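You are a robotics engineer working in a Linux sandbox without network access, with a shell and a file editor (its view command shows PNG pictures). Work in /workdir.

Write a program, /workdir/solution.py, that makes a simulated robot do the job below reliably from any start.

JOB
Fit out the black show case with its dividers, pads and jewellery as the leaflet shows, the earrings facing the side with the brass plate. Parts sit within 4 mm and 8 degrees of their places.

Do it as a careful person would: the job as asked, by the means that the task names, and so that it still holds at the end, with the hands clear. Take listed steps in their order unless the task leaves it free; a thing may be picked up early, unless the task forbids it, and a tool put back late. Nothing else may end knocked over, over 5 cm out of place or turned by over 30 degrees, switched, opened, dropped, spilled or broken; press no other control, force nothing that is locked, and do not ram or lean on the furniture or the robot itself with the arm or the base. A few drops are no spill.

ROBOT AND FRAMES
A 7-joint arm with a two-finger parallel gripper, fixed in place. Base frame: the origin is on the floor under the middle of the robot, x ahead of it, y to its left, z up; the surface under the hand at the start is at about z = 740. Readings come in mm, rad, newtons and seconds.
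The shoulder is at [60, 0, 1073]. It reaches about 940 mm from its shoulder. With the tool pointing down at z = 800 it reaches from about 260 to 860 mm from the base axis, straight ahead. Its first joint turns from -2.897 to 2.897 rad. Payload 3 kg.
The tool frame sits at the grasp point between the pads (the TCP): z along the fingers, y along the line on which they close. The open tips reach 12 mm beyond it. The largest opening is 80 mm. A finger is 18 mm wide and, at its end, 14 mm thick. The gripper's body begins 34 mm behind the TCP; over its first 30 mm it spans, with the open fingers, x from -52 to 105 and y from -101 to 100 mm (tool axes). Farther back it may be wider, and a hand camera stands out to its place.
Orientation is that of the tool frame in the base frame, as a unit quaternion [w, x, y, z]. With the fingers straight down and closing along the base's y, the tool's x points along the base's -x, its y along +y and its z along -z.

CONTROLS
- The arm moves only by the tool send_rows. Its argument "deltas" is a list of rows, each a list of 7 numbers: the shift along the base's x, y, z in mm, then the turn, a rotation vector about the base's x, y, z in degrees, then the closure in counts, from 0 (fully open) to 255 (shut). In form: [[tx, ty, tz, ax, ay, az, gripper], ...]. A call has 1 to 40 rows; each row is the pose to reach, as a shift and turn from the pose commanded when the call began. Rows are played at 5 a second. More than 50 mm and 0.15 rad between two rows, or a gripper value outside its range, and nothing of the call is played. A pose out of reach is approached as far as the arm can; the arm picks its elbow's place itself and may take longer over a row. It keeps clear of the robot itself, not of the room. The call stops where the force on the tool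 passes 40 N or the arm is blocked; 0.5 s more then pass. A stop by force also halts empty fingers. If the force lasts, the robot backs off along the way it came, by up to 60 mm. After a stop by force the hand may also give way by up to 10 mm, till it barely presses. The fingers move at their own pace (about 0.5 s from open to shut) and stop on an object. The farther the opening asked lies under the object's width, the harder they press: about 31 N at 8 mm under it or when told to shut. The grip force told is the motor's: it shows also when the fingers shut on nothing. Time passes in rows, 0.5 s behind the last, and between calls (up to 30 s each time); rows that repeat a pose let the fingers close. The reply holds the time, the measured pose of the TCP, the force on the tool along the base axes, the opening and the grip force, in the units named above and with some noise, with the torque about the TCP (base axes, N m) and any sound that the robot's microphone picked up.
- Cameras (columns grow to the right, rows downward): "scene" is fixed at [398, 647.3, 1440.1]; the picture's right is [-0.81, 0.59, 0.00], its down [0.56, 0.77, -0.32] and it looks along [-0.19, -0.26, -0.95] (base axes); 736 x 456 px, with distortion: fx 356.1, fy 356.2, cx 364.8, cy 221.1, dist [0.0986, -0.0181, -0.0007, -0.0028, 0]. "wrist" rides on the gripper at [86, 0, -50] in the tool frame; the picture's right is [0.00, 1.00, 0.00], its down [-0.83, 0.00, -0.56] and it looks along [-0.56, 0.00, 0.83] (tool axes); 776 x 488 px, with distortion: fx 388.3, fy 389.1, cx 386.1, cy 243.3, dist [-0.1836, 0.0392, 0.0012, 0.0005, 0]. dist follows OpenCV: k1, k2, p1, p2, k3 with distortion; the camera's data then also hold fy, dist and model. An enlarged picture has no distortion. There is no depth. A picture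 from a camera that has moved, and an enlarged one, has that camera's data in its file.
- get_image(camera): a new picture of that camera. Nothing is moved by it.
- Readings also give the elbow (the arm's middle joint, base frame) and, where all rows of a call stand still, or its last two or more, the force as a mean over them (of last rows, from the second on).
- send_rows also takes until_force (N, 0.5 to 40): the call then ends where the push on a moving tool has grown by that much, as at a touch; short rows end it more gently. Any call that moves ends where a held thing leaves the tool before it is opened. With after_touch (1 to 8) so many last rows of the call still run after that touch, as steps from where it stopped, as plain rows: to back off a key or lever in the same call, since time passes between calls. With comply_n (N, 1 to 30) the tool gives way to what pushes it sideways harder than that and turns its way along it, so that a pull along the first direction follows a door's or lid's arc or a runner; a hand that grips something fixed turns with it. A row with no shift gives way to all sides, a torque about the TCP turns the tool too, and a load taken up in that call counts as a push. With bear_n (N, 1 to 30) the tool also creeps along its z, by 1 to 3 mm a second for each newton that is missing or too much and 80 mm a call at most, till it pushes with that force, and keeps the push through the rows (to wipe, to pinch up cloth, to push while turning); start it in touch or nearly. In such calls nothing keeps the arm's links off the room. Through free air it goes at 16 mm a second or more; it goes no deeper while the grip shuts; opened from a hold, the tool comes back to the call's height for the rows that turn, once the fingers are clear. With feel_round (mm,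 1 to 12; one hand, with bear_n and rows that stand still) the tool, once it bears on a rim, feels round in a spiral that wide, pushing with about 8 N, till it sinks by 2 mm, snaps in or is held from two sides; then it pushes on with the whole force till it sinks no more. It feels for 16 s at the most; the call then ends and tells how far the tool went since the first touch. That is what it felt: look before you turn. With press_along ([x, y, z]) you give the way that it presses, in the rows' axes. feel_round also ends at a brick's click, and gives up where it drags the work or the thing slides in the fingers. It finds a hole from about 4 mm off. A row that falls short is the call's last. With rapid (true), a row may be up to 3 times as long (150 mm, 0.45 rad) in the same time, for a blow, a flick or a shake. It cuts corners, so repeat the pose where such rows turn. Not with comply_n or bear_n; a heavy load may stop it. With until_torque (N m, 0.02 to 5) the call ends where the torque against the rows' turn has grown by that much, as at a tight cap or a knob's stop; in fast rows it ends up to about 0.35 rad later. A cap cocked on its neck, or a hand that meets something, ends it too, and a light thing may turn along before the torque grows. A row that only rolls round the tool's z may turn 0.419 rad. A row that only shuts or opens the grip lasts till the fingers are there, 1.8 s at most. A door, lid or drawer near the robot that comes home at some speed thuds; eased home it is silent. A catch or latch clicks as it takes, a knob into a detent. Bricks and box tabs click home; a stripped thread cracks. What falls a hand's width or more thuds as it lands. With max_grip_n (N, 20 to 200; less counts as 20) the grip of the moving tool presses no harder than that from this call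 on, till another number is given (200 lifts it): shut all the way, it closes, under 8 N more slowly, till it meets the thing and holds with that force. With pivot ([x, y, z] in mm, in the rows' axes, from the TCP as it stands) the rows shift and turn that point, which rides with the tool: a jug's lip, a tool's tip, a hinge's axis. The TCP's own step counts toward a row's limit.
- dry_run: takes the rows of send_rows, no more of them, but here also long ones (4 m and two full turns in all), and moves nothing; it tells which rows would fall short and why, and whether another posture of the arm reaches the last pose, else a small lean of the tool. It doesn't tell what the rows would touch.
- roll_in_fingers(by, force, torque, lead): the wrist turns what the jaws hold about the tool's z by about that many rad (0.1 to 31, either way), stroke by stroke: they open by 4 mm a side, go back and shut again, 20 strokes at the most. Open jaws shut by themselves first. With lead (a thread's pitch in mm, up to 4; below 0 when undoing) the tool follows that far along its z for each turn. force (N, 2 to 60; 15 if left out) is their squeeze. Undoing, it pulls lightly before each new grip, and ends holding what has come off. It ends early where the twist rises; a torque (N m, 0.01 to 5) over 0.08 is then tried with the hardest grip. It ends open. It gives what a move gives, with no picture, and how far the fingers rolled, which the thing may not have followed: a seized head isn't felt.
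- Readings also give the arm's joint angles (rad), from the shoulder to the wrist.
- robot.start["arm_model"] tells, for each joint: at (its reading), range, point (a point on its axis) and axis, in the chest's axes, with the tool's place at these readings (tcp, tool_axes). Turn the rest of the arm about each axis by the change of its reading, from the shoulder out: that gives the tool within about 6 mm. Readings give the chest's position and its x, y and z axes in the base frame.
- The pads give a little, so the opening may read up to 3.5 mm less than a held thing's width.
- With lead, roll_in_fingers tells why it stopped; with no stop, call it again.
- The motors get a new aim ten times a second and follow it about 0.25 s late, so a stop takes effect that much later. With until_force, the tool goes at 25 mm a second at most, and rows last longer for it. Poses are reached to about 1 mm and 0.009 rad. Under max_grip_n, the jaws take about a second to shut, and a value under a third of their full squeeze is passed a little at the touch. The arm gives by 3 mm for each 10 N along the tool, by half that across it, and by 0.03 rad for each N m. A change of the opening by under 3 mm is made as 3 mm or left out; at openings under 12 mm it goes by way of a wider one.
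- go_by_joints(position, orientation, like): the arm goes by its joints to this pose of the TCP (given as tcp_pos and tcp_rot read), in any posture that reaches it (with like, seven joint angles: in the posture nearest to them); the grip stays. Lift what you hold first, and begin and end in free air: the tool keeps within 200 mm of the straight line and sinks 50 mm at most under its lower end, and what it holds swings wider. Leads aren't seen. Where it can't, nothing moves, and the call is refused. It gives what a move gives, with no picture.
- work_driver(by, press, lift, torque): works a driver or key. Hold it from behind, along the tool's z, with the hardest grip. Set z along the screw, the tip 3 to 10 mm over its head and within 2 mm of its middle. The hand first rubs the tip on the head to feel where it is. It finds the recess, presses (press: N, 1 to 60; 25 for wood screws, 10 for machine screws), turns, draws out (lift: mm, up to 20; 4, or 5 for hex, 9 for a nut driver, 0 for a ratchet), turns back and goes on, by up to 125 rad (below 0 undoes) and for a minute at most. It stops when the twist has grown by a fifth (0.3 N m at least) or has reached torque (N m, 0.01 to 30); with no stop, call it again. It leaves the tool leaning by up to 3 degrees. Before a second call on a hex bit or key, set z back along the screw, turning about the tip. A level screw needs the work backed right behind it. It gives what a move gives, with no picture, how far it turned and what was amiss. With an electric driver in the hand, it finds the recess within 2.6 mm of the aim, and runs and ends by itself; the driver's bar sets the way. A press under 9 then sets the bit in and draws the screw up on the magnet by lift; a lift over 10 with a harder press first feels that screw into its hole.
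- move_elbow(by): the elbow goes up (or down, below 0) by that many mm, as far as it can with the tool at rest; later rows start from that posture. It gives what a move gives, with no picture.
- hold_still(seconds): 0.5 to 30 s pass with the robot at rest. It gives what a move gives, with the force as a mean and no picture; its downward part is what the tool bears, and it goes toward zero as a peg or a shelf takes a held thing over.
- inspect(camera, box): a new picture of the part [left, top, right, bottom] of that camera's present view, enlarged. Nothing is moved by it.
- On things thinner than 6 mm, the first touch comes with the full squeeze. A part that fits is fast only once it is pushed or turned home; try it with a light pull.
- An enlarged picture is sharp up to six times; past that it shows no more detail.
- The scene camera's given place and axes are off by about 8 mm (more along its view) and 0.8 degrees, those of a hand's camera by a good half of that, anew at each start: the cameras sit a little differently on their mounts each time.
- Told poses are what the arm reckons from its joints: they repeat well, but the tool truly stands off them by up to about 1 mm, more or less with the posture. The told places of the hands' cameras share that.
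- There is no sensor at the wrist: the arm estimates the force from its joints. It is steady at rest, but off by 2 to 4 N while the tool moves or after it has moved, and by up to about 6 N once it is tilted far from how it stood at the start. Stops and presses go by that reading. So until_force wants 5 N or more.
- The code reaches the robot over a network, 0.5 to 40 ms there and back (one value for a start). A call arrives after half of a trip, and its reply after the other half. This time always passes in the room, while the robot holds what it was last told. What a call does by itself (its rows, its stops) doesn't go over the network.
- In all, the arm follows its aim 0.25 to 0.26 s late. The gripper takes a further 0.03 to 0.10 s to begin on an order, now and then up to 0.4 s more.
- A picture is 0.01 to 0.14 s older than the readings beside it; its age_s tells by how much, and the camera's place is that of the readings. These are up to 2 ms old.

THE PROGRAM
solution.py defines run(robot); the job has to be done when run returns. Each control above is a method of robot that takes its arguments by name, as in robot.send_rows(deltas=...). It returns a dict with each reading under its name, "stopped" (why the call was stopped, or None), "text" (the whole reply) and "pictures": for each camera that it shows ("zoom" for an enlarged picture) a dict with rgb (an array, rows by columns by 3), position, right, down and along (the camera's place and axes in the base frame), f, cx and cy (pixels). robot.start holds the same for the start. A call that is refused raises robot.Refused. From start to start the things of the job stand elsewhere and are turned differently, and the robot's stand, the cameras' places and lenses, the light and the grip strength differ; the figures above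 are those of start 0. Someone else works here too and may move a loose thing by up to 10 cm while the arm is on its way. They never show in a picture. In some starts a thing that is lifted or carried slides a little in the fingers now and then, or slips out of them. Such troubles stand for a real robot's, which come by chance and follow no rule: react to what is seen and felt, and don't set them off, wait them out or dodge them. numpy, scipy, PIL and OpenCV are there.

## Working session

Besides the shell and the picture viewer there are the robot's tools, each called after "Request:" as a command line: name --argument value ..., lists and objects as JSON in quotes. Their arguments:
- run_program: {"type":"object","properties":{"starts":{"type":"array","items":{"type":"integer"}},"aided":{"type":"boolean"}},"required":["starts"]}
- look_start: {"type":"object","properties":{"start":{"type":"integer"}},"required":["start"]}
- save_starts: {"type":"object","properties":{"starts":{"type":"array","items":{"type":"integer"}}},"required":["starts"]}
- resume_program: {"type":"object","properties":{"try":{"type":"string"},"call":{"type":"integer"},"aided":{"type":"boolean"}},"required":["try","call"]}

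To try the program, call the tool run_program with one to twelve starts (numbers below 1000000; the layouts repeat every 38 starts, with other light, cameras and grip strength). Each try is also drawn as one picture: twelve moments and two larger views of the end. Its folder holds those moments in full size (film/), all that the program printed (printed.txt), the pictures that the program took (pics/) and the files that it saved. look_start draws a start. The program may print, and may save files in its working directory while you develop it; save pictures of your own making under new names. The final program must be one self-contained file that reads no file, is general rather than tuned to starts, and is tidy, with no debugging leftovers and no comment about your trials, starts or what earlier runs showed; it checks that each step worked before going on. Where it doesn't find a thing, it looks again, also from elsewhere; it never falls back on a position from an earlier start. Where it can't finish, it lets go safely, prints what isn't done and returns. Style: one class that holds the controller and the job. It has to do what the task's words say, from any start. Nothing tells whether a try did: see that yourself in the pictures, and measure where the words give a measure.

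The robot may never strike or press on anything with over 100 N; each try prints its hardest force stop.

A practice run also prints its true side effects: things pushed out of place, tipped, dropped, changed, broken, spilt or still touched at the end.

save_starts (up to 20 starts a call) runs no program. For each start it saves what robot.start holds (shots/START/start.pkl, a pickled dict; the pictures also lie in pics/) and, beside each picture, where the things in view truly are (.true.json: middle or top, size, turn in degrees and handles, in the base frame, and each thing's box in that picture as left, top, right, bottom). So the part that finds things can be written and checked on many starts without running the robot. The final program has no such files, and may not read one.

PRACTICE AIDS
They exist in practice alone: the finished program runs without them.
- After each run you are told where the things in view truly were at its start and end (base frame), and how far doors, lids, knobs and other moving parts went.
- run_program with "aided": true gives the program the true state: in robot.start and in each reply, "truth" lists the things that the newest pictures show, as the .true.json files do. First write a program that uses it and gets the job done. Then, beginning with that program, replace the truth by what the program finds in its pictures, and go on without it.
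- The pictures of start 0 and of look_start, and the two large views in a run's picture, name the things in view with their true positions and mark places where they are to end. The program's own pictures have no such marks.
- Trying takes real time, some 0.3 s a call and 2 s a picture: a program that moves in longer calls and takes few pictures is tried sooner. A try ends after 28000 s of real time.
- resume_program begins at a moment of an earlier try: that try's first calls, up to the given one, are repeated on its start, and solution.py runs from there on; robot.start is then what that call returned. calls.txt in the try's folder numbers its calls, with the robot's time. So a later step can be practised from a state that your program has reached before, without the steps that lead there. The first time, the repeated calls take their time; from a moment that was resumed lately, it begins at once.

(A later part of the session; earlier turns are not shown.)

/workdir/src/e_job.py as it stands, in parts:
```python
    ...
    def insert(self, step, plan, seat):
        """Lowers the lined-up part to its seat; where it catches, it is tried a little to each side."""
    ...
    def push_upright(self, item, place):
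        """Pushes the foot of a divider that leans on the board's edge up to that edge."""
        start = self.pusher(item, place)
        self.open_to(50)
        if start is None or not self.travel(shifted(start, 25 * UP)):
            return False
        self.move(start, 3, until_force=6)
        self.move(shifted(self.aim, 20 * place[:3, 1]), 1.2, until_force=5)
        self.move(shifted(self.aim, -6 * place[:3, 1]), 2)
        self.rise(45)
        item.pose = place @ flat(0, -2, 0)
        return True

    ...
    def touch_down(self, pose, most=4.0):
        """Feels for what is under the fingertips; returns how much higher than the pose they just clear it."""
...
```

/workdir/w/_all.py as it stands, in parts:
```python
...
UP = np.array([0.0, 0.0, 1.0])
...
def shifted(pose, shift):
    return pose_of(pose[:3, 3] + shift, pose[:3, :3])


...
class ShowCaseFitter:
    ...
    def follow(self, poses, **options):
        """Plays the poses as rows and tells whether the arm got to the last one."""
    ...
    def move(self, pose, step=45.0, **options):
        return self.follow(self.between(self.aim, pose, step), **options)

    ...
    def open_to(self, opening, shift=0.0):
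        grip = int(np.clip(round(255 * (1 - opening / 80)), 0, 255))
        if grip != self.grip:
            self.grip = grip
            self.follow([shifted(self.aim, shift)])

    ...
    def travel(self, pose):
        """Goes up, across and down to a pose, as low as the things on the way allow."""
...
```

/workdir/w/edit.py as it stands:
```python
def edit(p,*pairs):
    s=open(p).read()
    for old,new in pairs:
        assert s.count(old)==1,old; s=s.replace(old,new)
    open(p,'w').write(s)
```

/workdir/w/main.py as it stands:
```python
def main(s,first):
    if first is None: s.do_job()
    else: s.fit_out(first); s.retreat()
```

```bash
cd /workdir && cat w/build.py w/f.sh; cat /tmp/chk.py; ls runs/051_start2010; tail -60 runs/051_start2010/printed.txt | cut -c1-220
```

```text
import sys,glob,pickle,base64,argparse
a=argparse.ArgumentParser(); a.add_argument('--resume',nargs=2); a.add_argument('--loud',default='examine plan take line_up insert check_seat'); a.add_argument('--main',default='w/main.py'); a.add_argument('--final',action='store_true'); a.add_argument('-v',type=int,default=1); a.add_argument('--nokeep',action='store_true')
a.add_argument('--limit',type=int,default=1300); a.add_argument('--call',type=int); a=a.parse_args()
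src=''.join(open(f).read() for f in sorted(glob.glob('/workdir/src/*.py')))
if a.final:
    import re
    src=re.sub(r'^( *self\.dev\(.*|.*  # dev)\n','',src,flags=re.M).replace('def fit_out(self, first=0)','def fit_out(self)').replace('STEPS[first:]','STEPS')
else:
    res=None
    if a.resume:
        L=pickle.load(open(f'/workdir/runs/{a.resume[0]}/log.pkl','rb')); r=a.resume[1].split(':'); i=int(r[0]); n,st=L['steps'][i] if len(r)==1 else (L['views'][int(r[1])]['call'],L['views'][int(r[1])]['state'])
        n=a.call or n
        res=(n,i,base64.b64encode(pickle.dumps(st)).decode(),base64.b64encode(pickle.dumps(L['start'])).decode()); print('resume',a.resume[0],'call',n)
    src+=f'\nRESUME={res!r}\nLIMIT={a.limit}\nLOUD={a.loud!r}\nVERBOSE={a.v}\nKEEP={not a.nokeep}\n'+open('/workdir/w/dev.py').read()+open('/workdir/'+a.main).read()
compile(src,'solution.py','exec'); open('/workdir/solution.py','w').write(src)
#!/bin/bash
d=${1:-$(ls -d runs/* | tail -1)}; sed -E 's/( [a-z]{3,4}:[0-9.]+)+//g; s/ +/ /g' $d/dev.txt | cut -c1-140 | grep -vE "^ (held|miss|pad|elbow) " | head -${2:-40}
import numpy as np
# order: case, long, short, short, cream, pink, cream, black, cream, teal, blue, goldring, goldbangle, blue, silverring, silverbangle
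D={
1024:(-45,"547 397 547 397 576 369 518 425 575 426 516 480 632 370 572 423 518 482 629 367 462 424 463 425 519 368 577 313 577 313 518 369"),
1025:(-46,"591 421 591 421 619 393 563 450 620 449 561 504 675 391 617 447 564 506 673 389 506 451 507 451 562 393 618 336 618 337 561 393"),
1026:(-45,"608 396 608 396 636 368 579 424 693 368 578 478 635 424 632 422 579 481 690 365 522 424 522 425 579 369 637 311 637 311 579 367"),
1027:(-45,"568 313 568 313 597 285 540 342 596 341 538 396 653 284 593 339 541 398 651 282 483 342 484 342 540 285 596 229 597 229 539 285"),
1028:(-90,"558 7 558 7 558 -33 558 47 597 6 595 88 598 -73 594 6 598 87 595 -73 518 -73 520 87 518 7 519 87 518 -73 518 7"),
1029:(-46,"449 481 449 482 476 453 421 511 532 452 420 565 478 510 476 507 422 568 530 449 475 396 365 513 420 454 365 513 475 397 421 454"),
1030:(-45,"608 325 608 325 637 297 580 354 636 354 577 408 693 297 634 351 579 411 691 294 523 354 523 354 580 297 636 241 636 241 579 296"),
1031:(-44,"447 434 447 434 476 407 419 463 475 464 415 516 533 408 473 461 417 519 530 406 477 350 362 462 419 405 362 462 477 351 419 404"),
1032:(-47,"530 400 529 400 557 371 502 430 613 369 502 484 558 427 556 424 504 486 611 366 446 432 446 433 500 374 555 314 554 314 500 373"),
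1033:(-47,"552 385 552 385 579 356 525 415 581 412 525 469 636 353 579 409 527 471 634 351 577 299 469 417 522 358 469 417 577 299 523 358"),
1047:(-89,"575 -12 576 -12 576 -52 575 29 616 -11 610 68 616 -92 612 -12 614 69 613 -92 537 -92 534 68 535 -12 534 68 538 -91 536 -13"),
1048:(-47,"431 357 431 357 458 328 403 386 515 326 403 440 460 385 458 382 405 443 512 324 457 271 346 389 401 330 347 389 457 271 401 330")}
N="long short short cream pink cream black cream teal blue goldring goldbangle blue silverring silverbangle".split()
G=dict(long=[(0,0)],short=[(-40,0),(40,0)],cream=[(x,40) for x in(-80,0,80)],pink=[(-80,36.7)],black=[(0,36.7)],teal=[(80,36.7)],blue=[(-80,-40),(80,-40)],goldring=[(-80,-40)],silverring=[(80,-40)],goldbangle=[(0,-40)],silverbangle=[(0,-40)])
for s,(a,t) in D.items():
    P=np.array(t.split(),float).reshape(-1,2); a=np.radians(a); R=np.array([[np.cos(a),-np.sin(a)],[np.sin(a),np.cos(a)]])
    L=(P[1:]-P[0])@R; e=[min(np.hypot(*(p-g)) for g in G[n]) for n,p in zip(N,L)]
    print(s,'worst %.1f'%max(e),N[int(np.argmax(e))])
calls.txt
dev.txt
film
film.png
log.pkl
pics
printed.txt
solution.py
EXC RuntimeError('call limit')
seated 0 real 626
```

```bash
cd /workdir && bash w/f.sh runs/051_start2010 90; cat w/main_2.py; sed -n 1,219p src/c_arm.py
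```

```text
== step 0 long/pale wood call 168 t 307 real 0
 refit pale wood long 7 -> False v4
 examine pale wood long -> [view9,view8] v9
 plan pale wood long long/pale wood -> None v9
 ! call 214 stopped in row 1: touch F [-0.8, -1.1, 3.6] open 49.6 at [310.9, 174.1, 752.0] 
 push_upright pale wood long P(331.9 197.1 738.3 y-42.22 t0.0) -> True v9
 stand_up pale wood long -> True v9
 refit pale wood long 7 -> False v11
 refit pale wood long 7 -> False v16
 examine pale wood long -> [view21,view20] v21
 plan pale wood long long/pale wood -> None v21
 ! call 268 stopped in row 9: touch F [-0.5, -1.0, 1.6] open 49.6 at [310.9, 173.6, 752.3] 
 ! call 269 stopped in row 1: touch F [-0.4, -1.0, 1.6] open 49.6 at [310.9, 173.7, 752.3] 
 push_upright pale wood long P(331.8 197.2 738.3 y-42.22 t0.0) -> True v21
 stand_up pale wood long -> True v21
 refit pale wood long 7 -> False v23
 examine pale wood long -> [view28,view27] v28
 plan pale wood long long/pale wood -> None v28
 plan pale wood long -> None v28
 plan pale wood long -> None v28
 plan pale wood long -> None v28
 plan pale wood long -> None v28
 plan pale wood long -> None v28
 plan pale wood long -> None v28
 plan pale wood long -> None v28
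 plan pale wood long -> None v28
 plan pale wood long -> None v28
 plan pale wood long -> None v28
 plan pale wood long -> None v28
 plan pale wood long -> None v28
 plan pale wood long -> None v28
 plan pale wood long -> None v28
 stand_up pale wood long -> False v28
 plan pale wood long -> None v28
 topple pale wood long -> False v28
 drag_divider pale wood long -> False v28
 refit pale wood long 7 -> False v30
 refit pale wood long 7 -> False v35
Traceback (most recent call last):
 File "solution.py", line 2137, in run
 try: main(s,RESUME[1] if RESUME else None)
 ~~~~^^^^^^^^^^^^^^^^^^^^^^^^^^^^^^^^^
 File "solution.py", line 2145, in main
 s.fit_part(STEPS[first])
 ~~~~~~~~~~^^^^^^^^^^^^^^
 File "solution.py", line 2124, in g
 n=len(sup); r=f(*a,**k)
 ~^^^^^^^^
 File "solution.py", line 1990, in fit_part
 views = self.examine(item) if setbacks < 12 else None
 ~~~~~~~~~~~~^^^^^^
 File "solution.py", line 2124, in g
 n=len(sup); r=f(*a,**k)
 ~^^^^^^^^
 File "solution.py", line 1349, in examine
 search_for_it()
 ~~~~~~~~~~~~~^^
 File "solution.py", line 1265, in take_stock
 views = self.survey(SURVEY)
 File "solution.py", line 1059, in survey
 views = [self.view_of(carry(frame, (x, y, 0)), 400, [self.facing], range(22, 60, 4), self.things)
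 ~~~~~~~~~~~~^^^^^^^^^^^^^^^^^^^^^^^^^^^^^^^^^^^^^^^^^^^^^^^^^^^^^^^^^^^^^^^^^^^^^^^^^^^^
 File "solution.py", line 2124, in g
 n=len(sup); r=f(*a,**k)
 ~^^^^^^^^
 File "solution.py", line 978, in view_of
 and self.reaches(pose) and self.travel(pose)):
 ~~~~~~~~~~~~^^^^^^
 File "solution.py", line 861, in reaches
 return "fall short" not in self.robot.dry_run(deltas=self.rows(path))["text"]
 ~~~~~~~~~~~~~~~~~~^^^^^^^^^^^^^^^^^^^^^^^^
 File "solution.py", line 2078, in g
 if s.n>LIMIT: raise RuntimeError('call limit')
 ^^^^^^^^^^^^^^^^^^^^^^^^^^^^^^^^
RuntimeError: call limit
end t 710 real 626
def main(s,first):
    it=s.choose(STEPS[0]); it.pose=None; it.astray=True; it.last=np.array([328,192,751.])
    s.fit_part(STEPS[first])


# ---------------------------------------------------------------- the controller and the job

def thing(form, colour=None):
    """Something on the table; seat is its pose in the case's axes once it has been put in.

    A thing that has gone astray may lie anyhow; last is the point where it was last known to be.
    """
    name = form.kind if colour in (None, form.kind) else f"{colour} {form.kind}"
    return SimpleNamespace(name=name, form=form, colour=colour, pose=None, seat=None, astray=False, last=None)


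def suits(part, step):
    return part.form is step.form and part.colour == step.colour


class ShowCaseFitter:
    """Moves the arm, keeps track of the things on the table and does the job."""

    def __init__(self, robot):
        self.robot = robot
        self.grip = 0
        self.note(robot.start)
        self.aim = self.tool
        picture = robot.start["pictures"]["wrist"]
        self.told_mount = inverse(self.tool) @ pose_of(picture["position"], self.camera_axes(picture))
        self.mount, self.gain = self.told_mount, np.ones(3, np.float32)
        model = robot.start["arm_model"]
        self.shoulder = np.add(robot.start["chest position"], model["point"][1])
        low, high = model["range"][6]
        self.yaw_range = (-high + 0.1, -low - 0.1)

        self.table_z, self.middle = TABLE_Z, None
        self.facing = heading(self.tool[:3, 3] - self.shoulder)
        self.case, self.board, self.leaflet = thing(CASE), thing(BOARD, "cloth"), thing(LEAFLET)
        self.divider_holder, self.card_holder = thing(DIVIDER_HOLDER, "wood"), thing(CARD_HOLDER, "wood")
        self.parts = [thing(step.form, step.colour) for step in STEPS]
        self.things = [self.case, self.board, self.leaflet, self.divider_holder, self.card_holder, *self.parts]
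        self.held = self.hold = self.gripped = None
        self.holder_home, self.blocked, self.dropped = None, [], False

    # ------------------------------------------------------------ readings

    def note(self, reply):
        w, x, y, z = reply["tcp_rot"]
        self.tool = pose_of(reply["tcp_pos"], Rotation.from_quat([x, y, z, w]).as_matrix())
        self.opening, self.stopped = reply["grip_width"], reply["stopped"]
        self.elbow, self.joints = np.array(reply["elbow"]), reply["joint angles"]

    @staticmethod
    def camera_axes(picture):
        axes = np.array([picture["right"], picture["down"], picture["along"]]).T
        return Rotation.from_matrix(axes).as_matrix()

    def look(self):
        """A picture of the hand camera, with the arm at rest."""
        self.note(self.robot.hold_still(seconds=0.5))
        picture = self.robot.get_image(camera="wrist")["pictures"]["wrist"]
        # The camera's axes are told more finely than the tool's.
        self.tool = pose_of(self.tool[:3, 3], self.camera_axes(picture) @ self.told_mount[:3, :3].T)
        if np.linalg.norm((self.tool - self.aim)[:3, 3]) > 2.5:
            self.aim = self.tool
        image = picture["rgb"].astype(np.float32) / 255 * self.gain
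        return SimpleNamespace(
            image=image, field=edge_field(image, 0.8), tool=self.tool, camera=self.tool @ self.mount,
            focal=np.array([picture["f"], picture.get("fy", picture["f"])]),
            centre=np.array([picture["cx"], picture["cy"]]), dist=picture.get("dist", np.zeros(5)), places={},
            fingers=[placed(box(*corners), self.tool, 1.2) for corners in finger_boxes(self.opening)])

    # ------------------------------------------------------------ reach and clearance

    def lean_and_yaw(self, pose):
        """Splits the tool's turn; the yaw is unwrapped the way the last joint can go."""
        lean = swing(-UP, pose[:3, 2])
        middle = heading(pose[:3, 3] - self.shoulder) + np.mean(self.yaw_range)
        yaw = heading((turn(-lean) @ pose[:3, :3] @ TOOL_DOWN)[:, 0])
        return lean, middle + wrapped(yaw - middle)

    def arm_shape(self, pose):
        """The distance from the shoulder to the wrist, and the angle of the sixth joint."""
        arm = pose[:3, 3] - 207 * pose[:3, 2] - self.shoulder
        along = arm @ pose[:3, 2]
        across = np.linalg.norm(arm - along * pose[:3, 2]) - 88
        stretch = np.hypot(across, along)
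        forearm = np.arccos(np.clip((392.8 ** 2 + stretch ** 2 - 326.6 ** 2) / (2 * 392.8 * stretch), -1, 1))
        return stretch, np.arctan2(across, along) - forearm - 0.2115

    def in_reach(self, pose):
        yaw = self.lean_and_yaw(pose)[1] - heading(pose[:3, 3] - self.shoulder)
        stretch, bend = self.arm_shape(pose)
        return 214 < stretch < 710 and bend > -0.45 and self.yaw_range[0] < yaw < self.yaw_range[1]

    def reaches(self, *poses):
        """Asks the arm whether it can go through these poses."""
        path = [pose for start, end in zip((self.aim, *poses), poses)
                for pose in self.between(start, end, 300, 0.8)]
        try:
            return "fall short" not in self.robot.dry_run(deltas=self.rows(path))["text"]
        except self.robot.Refused:
            return False

    def solids(self, without=(), grow=0.0):
        """What is known to stand in the room, less these things and the one in the hand."""
        return [placed(solid, item.pose, grow) for item in self.things
                if item.pose is not None and not any(item is other for other in (self.held, *without))
                for solid in item.form.solids]

    def room(self, poses, points, without=()):
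        """How far points that ride with the tool stay clear of everything at these poses."""
        points = np.vstack([carry(pose, points) for pose in poses])
        # Little is known of the room beyond the ends of the board, so the hand keeps out of it.
        beyond = 0 if self.board.pose is None else np.abs(carry(inverse(self.board.pose), points)[:, 0]).max()
        return min(gap(points, self.solids(without)), points[:, 2].min() - self.table_z, BOARD.half[0] + 140 - beyond)

    def hand_points(self):
        load = [carry(self.hold, self.held.form.edges[:, :3])] if self.held else []
        return np.vstack([HAND_BODY, finger_points(self.opening)[::3], *load])

    # ------------------------------------------------------------ motion

    def between(self, start, end, step=45.0, angle=0.14):
        """Poses along a straight line, as far apart as two rows may be."""
        (lean0, yaw0), (lean1, yaw1) = self.lean_and_yaw(start), self.lean_and_yaw(end)
        shift = end[:3, 3] - start[:3, 3]
        count = np.ceil(max(np.linalg.norm(shift) / step, 1,
                            (np.linalg.norm(lean1 - lean0) + abs(yaw1 - yaw0)) / angle))
        return [pose_of(start[:3, 3] + k * shift,
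                        turn(lean0 + k * (lean1 - lean0)) @ tool_axes(yaw0 + k * (yaw1 - yaw0)))
                for k in np.arange(1, count + 1) / count]

    def rows(self, poses):
        return [[*map(float, pose[:3, 3] - self.aim[:3, 3]),
                 *map(float, turn_vector(pose[:3, :3] @ self.aim[:3, :3].T) / DEG), self.grip]
                for pose in poses]

    def follow(self, poses, **options):
        """Plays the poses as rows and tells whether the arm got to the last one."""
        for first in range(0, len(poses), 40):
            part = poses[first:first + 40]
            reply = self.robot.send_rows(deltas=self.rows(part), **options)
            self.note(reply)
            self.aim = self.tool if self.stopped else part[-1]
            if self.stopped or "out of reach" in reply["text"]:
                return False
        return True

    def move(self, pose, step=45.0, **options):
        return self.follow(self.between(self.aim, pose, step), **options)

    def rise(self, height, step=10.0, **options):
        return self.move(shifted(self.aim, UP * height), step, **options)

    def open_to(self, opening, shift=0.0):
        grip = int(np.clip(round(255 * (1 - opening / 80)), 0, 255))
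        if grip != self.grip:
            self.grip = grip
            self.follow([shifted(self.aim, shift)])

    def ahead(self, distance, height, axes):
        """A pose above the table, in front of the shoulder."""
        return pose_of(self.shoulder * (1, 1, 0) + turn(UP * self.facing) @ (distance, 0, self.table_z + height), axes)

    def retreat(self):
        """Takes the hand high above the near side of the table, and the arm into its plain posture."""
        rest = self.ahead(380, 300, tool_axes(self.facing))
        self.rise(max(0.0, self.table_z + 160 - self.aim[2, 3]), 20)
        self.move(pose_of(rest[:3, 3], self.aim[:3, :3]))
        x, y, z, w = Rotation.from_matrix(rest[:3, :3]).as_quat().tolist()
        with suppress(self.robot.Refused):
            self.note(self.robot.go_by_joints(position=rest[:3, 3].tolist(), orientation=[w, x, y, z],
                                              like=[float(self.facing), -0.4, 0, 2.6, 0, 0.9, 0]))
            self.aim = self.tool if self.stopped else rest
            self.dev("retreat", self.tool, rest, self.joints)

    def travel(self, pose):
        """Goes up, across and down to a pose, as low as the things on the way allow."""
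        points, step = self.hand_points(), 35.0 if self.held else 45.0

        def raised(corner, height):
            return shifted(corner, UP * max(0.0, self.table_z + height - carry(corner, points)[:, 2].min()))

        for hubs, height in product(((), (self.aim, pose)), range(64, 200, 22)):
            corners = [raised(corner, height) for corner in
                       (self.aim, *[self.ahead(480, 120, end[:3, :3]) for end in hubs], pose)]
            across = [p for start, end in zip(corners, corners[1:]) for p in self.between(start, end, step)]
            needed = min(14, self.room(corners[:1], points) - 1, self.room(corners[-1:], points) - 1)
            if all(map(self.in_reach, across)) and self.room(across, points) > max(needed, 4):
                return self.follow(self.between(self.aim, corners[0], 20) + across
                                   + self.between(corners[-1], pose, 20))
        return False

    def lift_elbow(self):
        """Brings the elbow back up when it has wandered to a side."""
        aside = unit(np.cross(UP, self.tool[:3, 3] - 207 * self.tool[:3, 2] - self.shoulder))
        if abs(aside @ (self.elbow - self.shoulder)) > 70:
            self.dev("elbow", aside @ (self.elbow - self.shoulder))
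            self.note(self.robot.move_elbow(by=300))
            self.dev("elbow", aside @ (self.elbow - self.shoulder), self.tool, self.aim)

    def camera_pose(self, target, distance, yaw, slant):
        """The tool's pose that has the camera look at a point, slant off the vertical."""
        axes = tool_axes(yaw, slant - np.arccos(self.mount[2, 2]))
        return pose_of(target - axes @ carry(self.mount, (0, -0.08 * distance, distance)), axes)

    def view_of(self, target, distance, yaws, slants=(30, 38, 46, 54, 62, 20, 10), without=()):
        """A picture of a point from the first of these sides that the hand can get to."""
        if abs(self.joints[2]) > 0.8 and not self.held:
            # The upper arm has twisted round, which would soon bring the first joint to its limit.
            self.retreat()
        for yaw, slant in product(yaws, slants):
            pose = self.camera_pose(np.array(target), distance, yaw, slant * DEG)
            eye = carry(pose, self.mount[:3, 3])
            if (self.in_reach(pose) and self.room([pose], self.hand_points()) > 14
                    and not hidden(eye, np.array([target]) + 8 * UP, self.solids(without, -1))[0]
                    and self.reaches(pose) and self.travel(pose)):
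                self.lift_elbow()
                return self.look()
        return None
```

```bash
cd /workdir && cat > /tmp/ed.py <<'EOF'
import sys; sys.path.insert(0,'/workdir/w')
from edit import edit
edit('/workdir/src/e_job.py',
('''        self.open_to(50)
        if start is None or not self.travel(shifted(start, 25 * UP)):
            return False
        self.move(start, 3, until_force=6)
        self.move(shifted(self.aim, 20 * place[:3, 1]), 1.2, until_force=5)
''','''        self.open_to(50)
        height = None if start is None else self.touch_down(start)
        if height is None:
            return False
        start = shifted(start, (height + 1) * UP)
        self.follow([shifted(start, 2 * UP), start, start])
        self.move(shifted(start, 20 * place[:3, 1]), 1.2, until_force=6)
'''))
EOF
python /tmp/ed.py && python w/build.py --limit 330 --main w/main_2.py --loud "take put_in plan topple check_seat drag_divider stand_up push_upright examine right_way_up" --resume 049_start2010 0 --call 168
```

```text
resume 049_start2010 call 168
```

Request:
resume_program --try "048_start2010" --call 168

```text
start 2010: the program ran to its end; ended at 478 s after 86 calls; force stops 0; side effects: none; picture: runs/052_start2010/film.png
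truly, at the start (base frame, mm): black show case middle [550.0, 317.0, 764.0], turned -42.0 degrees; long divider middle [456.0, 214.0, 765.0], turned -42.0 degrees; short divider middle [432.0, 188.0, 765.0], turned -42.0 degrees; short divider middle [409.0, 162.0, 765.0], turned -42.0 degrees; cream slotted pad middle [449.0, 509.0, 758.0], turned 14.0 degrees; pink earring card middle [851.0, 106.0, 785.0], turned -42.0 degrees; cream slotted pad middle [369.0, 603.0, 758.0], turned 97.0 degrees; black earring card middle [725.0, 220.0, 785.0], turned -42.0 degrees; cream slotted pad middle [358.0, 404.0, 758.0], turned -42.0 degrees; teal earring card middle [788.0, 163.0, 785.0], turned -42.0 degrees; blue finger pad middle [294.0, 481.0, 770.0], turned -12.0 degrees; gold band ring middle [192.0, 449.0, 753.0], turned 131.0 degrees; narrow gold bangle middle [271.0, 314.0, 755.0], turned 180.0 degrees; blue finger pad middle [648.0, 100.0, 770.0], turned -13.0 degrees; silver band ring middle [637.0, -63.0, 753.0], turned 118.0 degrees; narrow silver bangle middle [557.0, -10.0, 754.0], turned 138.0 degrees
truly, at the end (base frame, mm): black show case middle [550.0, 317.0, 764.0], turned -42.0 degrees; long divider middle [550.0, 317.0, 766.0], turned -42.0 degrees; short divider middle [432.0, 188.0, 765.0], turned -42.0 degrees; short divider middle [409.0, 162.0, 765.0], turned -42.0 degrees; cream slotted pad middle [449.0, 509.0, 758.0], turned 14.0 degrees; pink earring card middle [851.0, 106.0, 785.0], turned -42.0 degrees; cream slotted pad middle [369.0, 603.0, 758.0], turned 97.0 degrees; black earring card middle [725.0, 220.0, 785.0], turned -42.0 degrees; cream slotted pad middle [358.0, 404.0, 758.0], turned -42.0 degrees; teal earring card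 middle [788.0, 163.0, 785.0], turned -42.0 degrees; blue finger pad middle [294.0, 481.0, 770.0], turned -12.0 degrees; gold band ring middle [193.0, 449.0, 753.0], turned 131.0 degrees; narrow gold bangle middle [271.0, 314.0, 755.0], turned 180.0 degrees; blue finger pad middle [648.0, 100.0, 770.0], turned -13.0 degrees; silver band ring middle [637.0, -63.0, 753.0], turned 118.0 degrees; narrow silver bangle middle [557.0, -10.0, 754.0], turned 138.0 degrees
seated 1 real 180
```

```bash
cd /workdir && bash w/f.sh runs/052_start2010 40; python w/build.py --final; awk 'length>120' solution.py | head; grep -n "dev\b" solution.py | head; wc -l solution.py; cp solution.py /tmp/final_053.py; rm -rf /tmp/src_053; cp -r src /tmp/src_053; python -m pyflakes solution.py 2>&1 | head
```

```text
== step 0 long/pale wood call 168 t 307 real 0
 refit pale wood long 7 -> False v4
 right_way_up pale wood long -> None v9
 examine pale wood long -> [view9,view8] v9
 plan pale wood long long/pale wood -> None v9
 ! call 214 stopped in row 15: touch F [0.0, -1.7, 3.4] open 49.6 at [311.1, 173.7, 752.1] 
 touch 1.24
 ! call 217 stopped in row 17: touch F [-1.5, -1.6, 1.7] open 49.6 at [323.0, 187.9, 753.6] 
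 push_upright pale wood long P(331.8 197.2 738.3 y-42.22 t0.0) -> True v9
 stand_up pale wood long -> True v9
 right_way_up pale wood long -> None v11
 examine pale wood long -> [view11,view10] v11
 plan pale wood long long/pale wood -> plan(c0.9 lean 0/0 yaw -42/-42 open 16) v11
 take pale wood long plan(c0.9 lean 0/0 yaw -42/-42 open 16) -> True open 3.4 v12
 ! call 248 stopped in row 17: touch F [-1.1, -1.3, 1.9] open 3.4 at [511.1, 352.2, 776.0] 
 insert None 1.39
 put_in long/pale wood plan(c0.9 lean 0/0 yaw -42/-42 open 16) -> True v16
 seat [-0. 0.08 0.66] 0.896 0.96
 check_seat pale wood long long/pale wood -> True v17
end t 478 real 180
2050 solution.py
python3.13: No module named pyflakes
```

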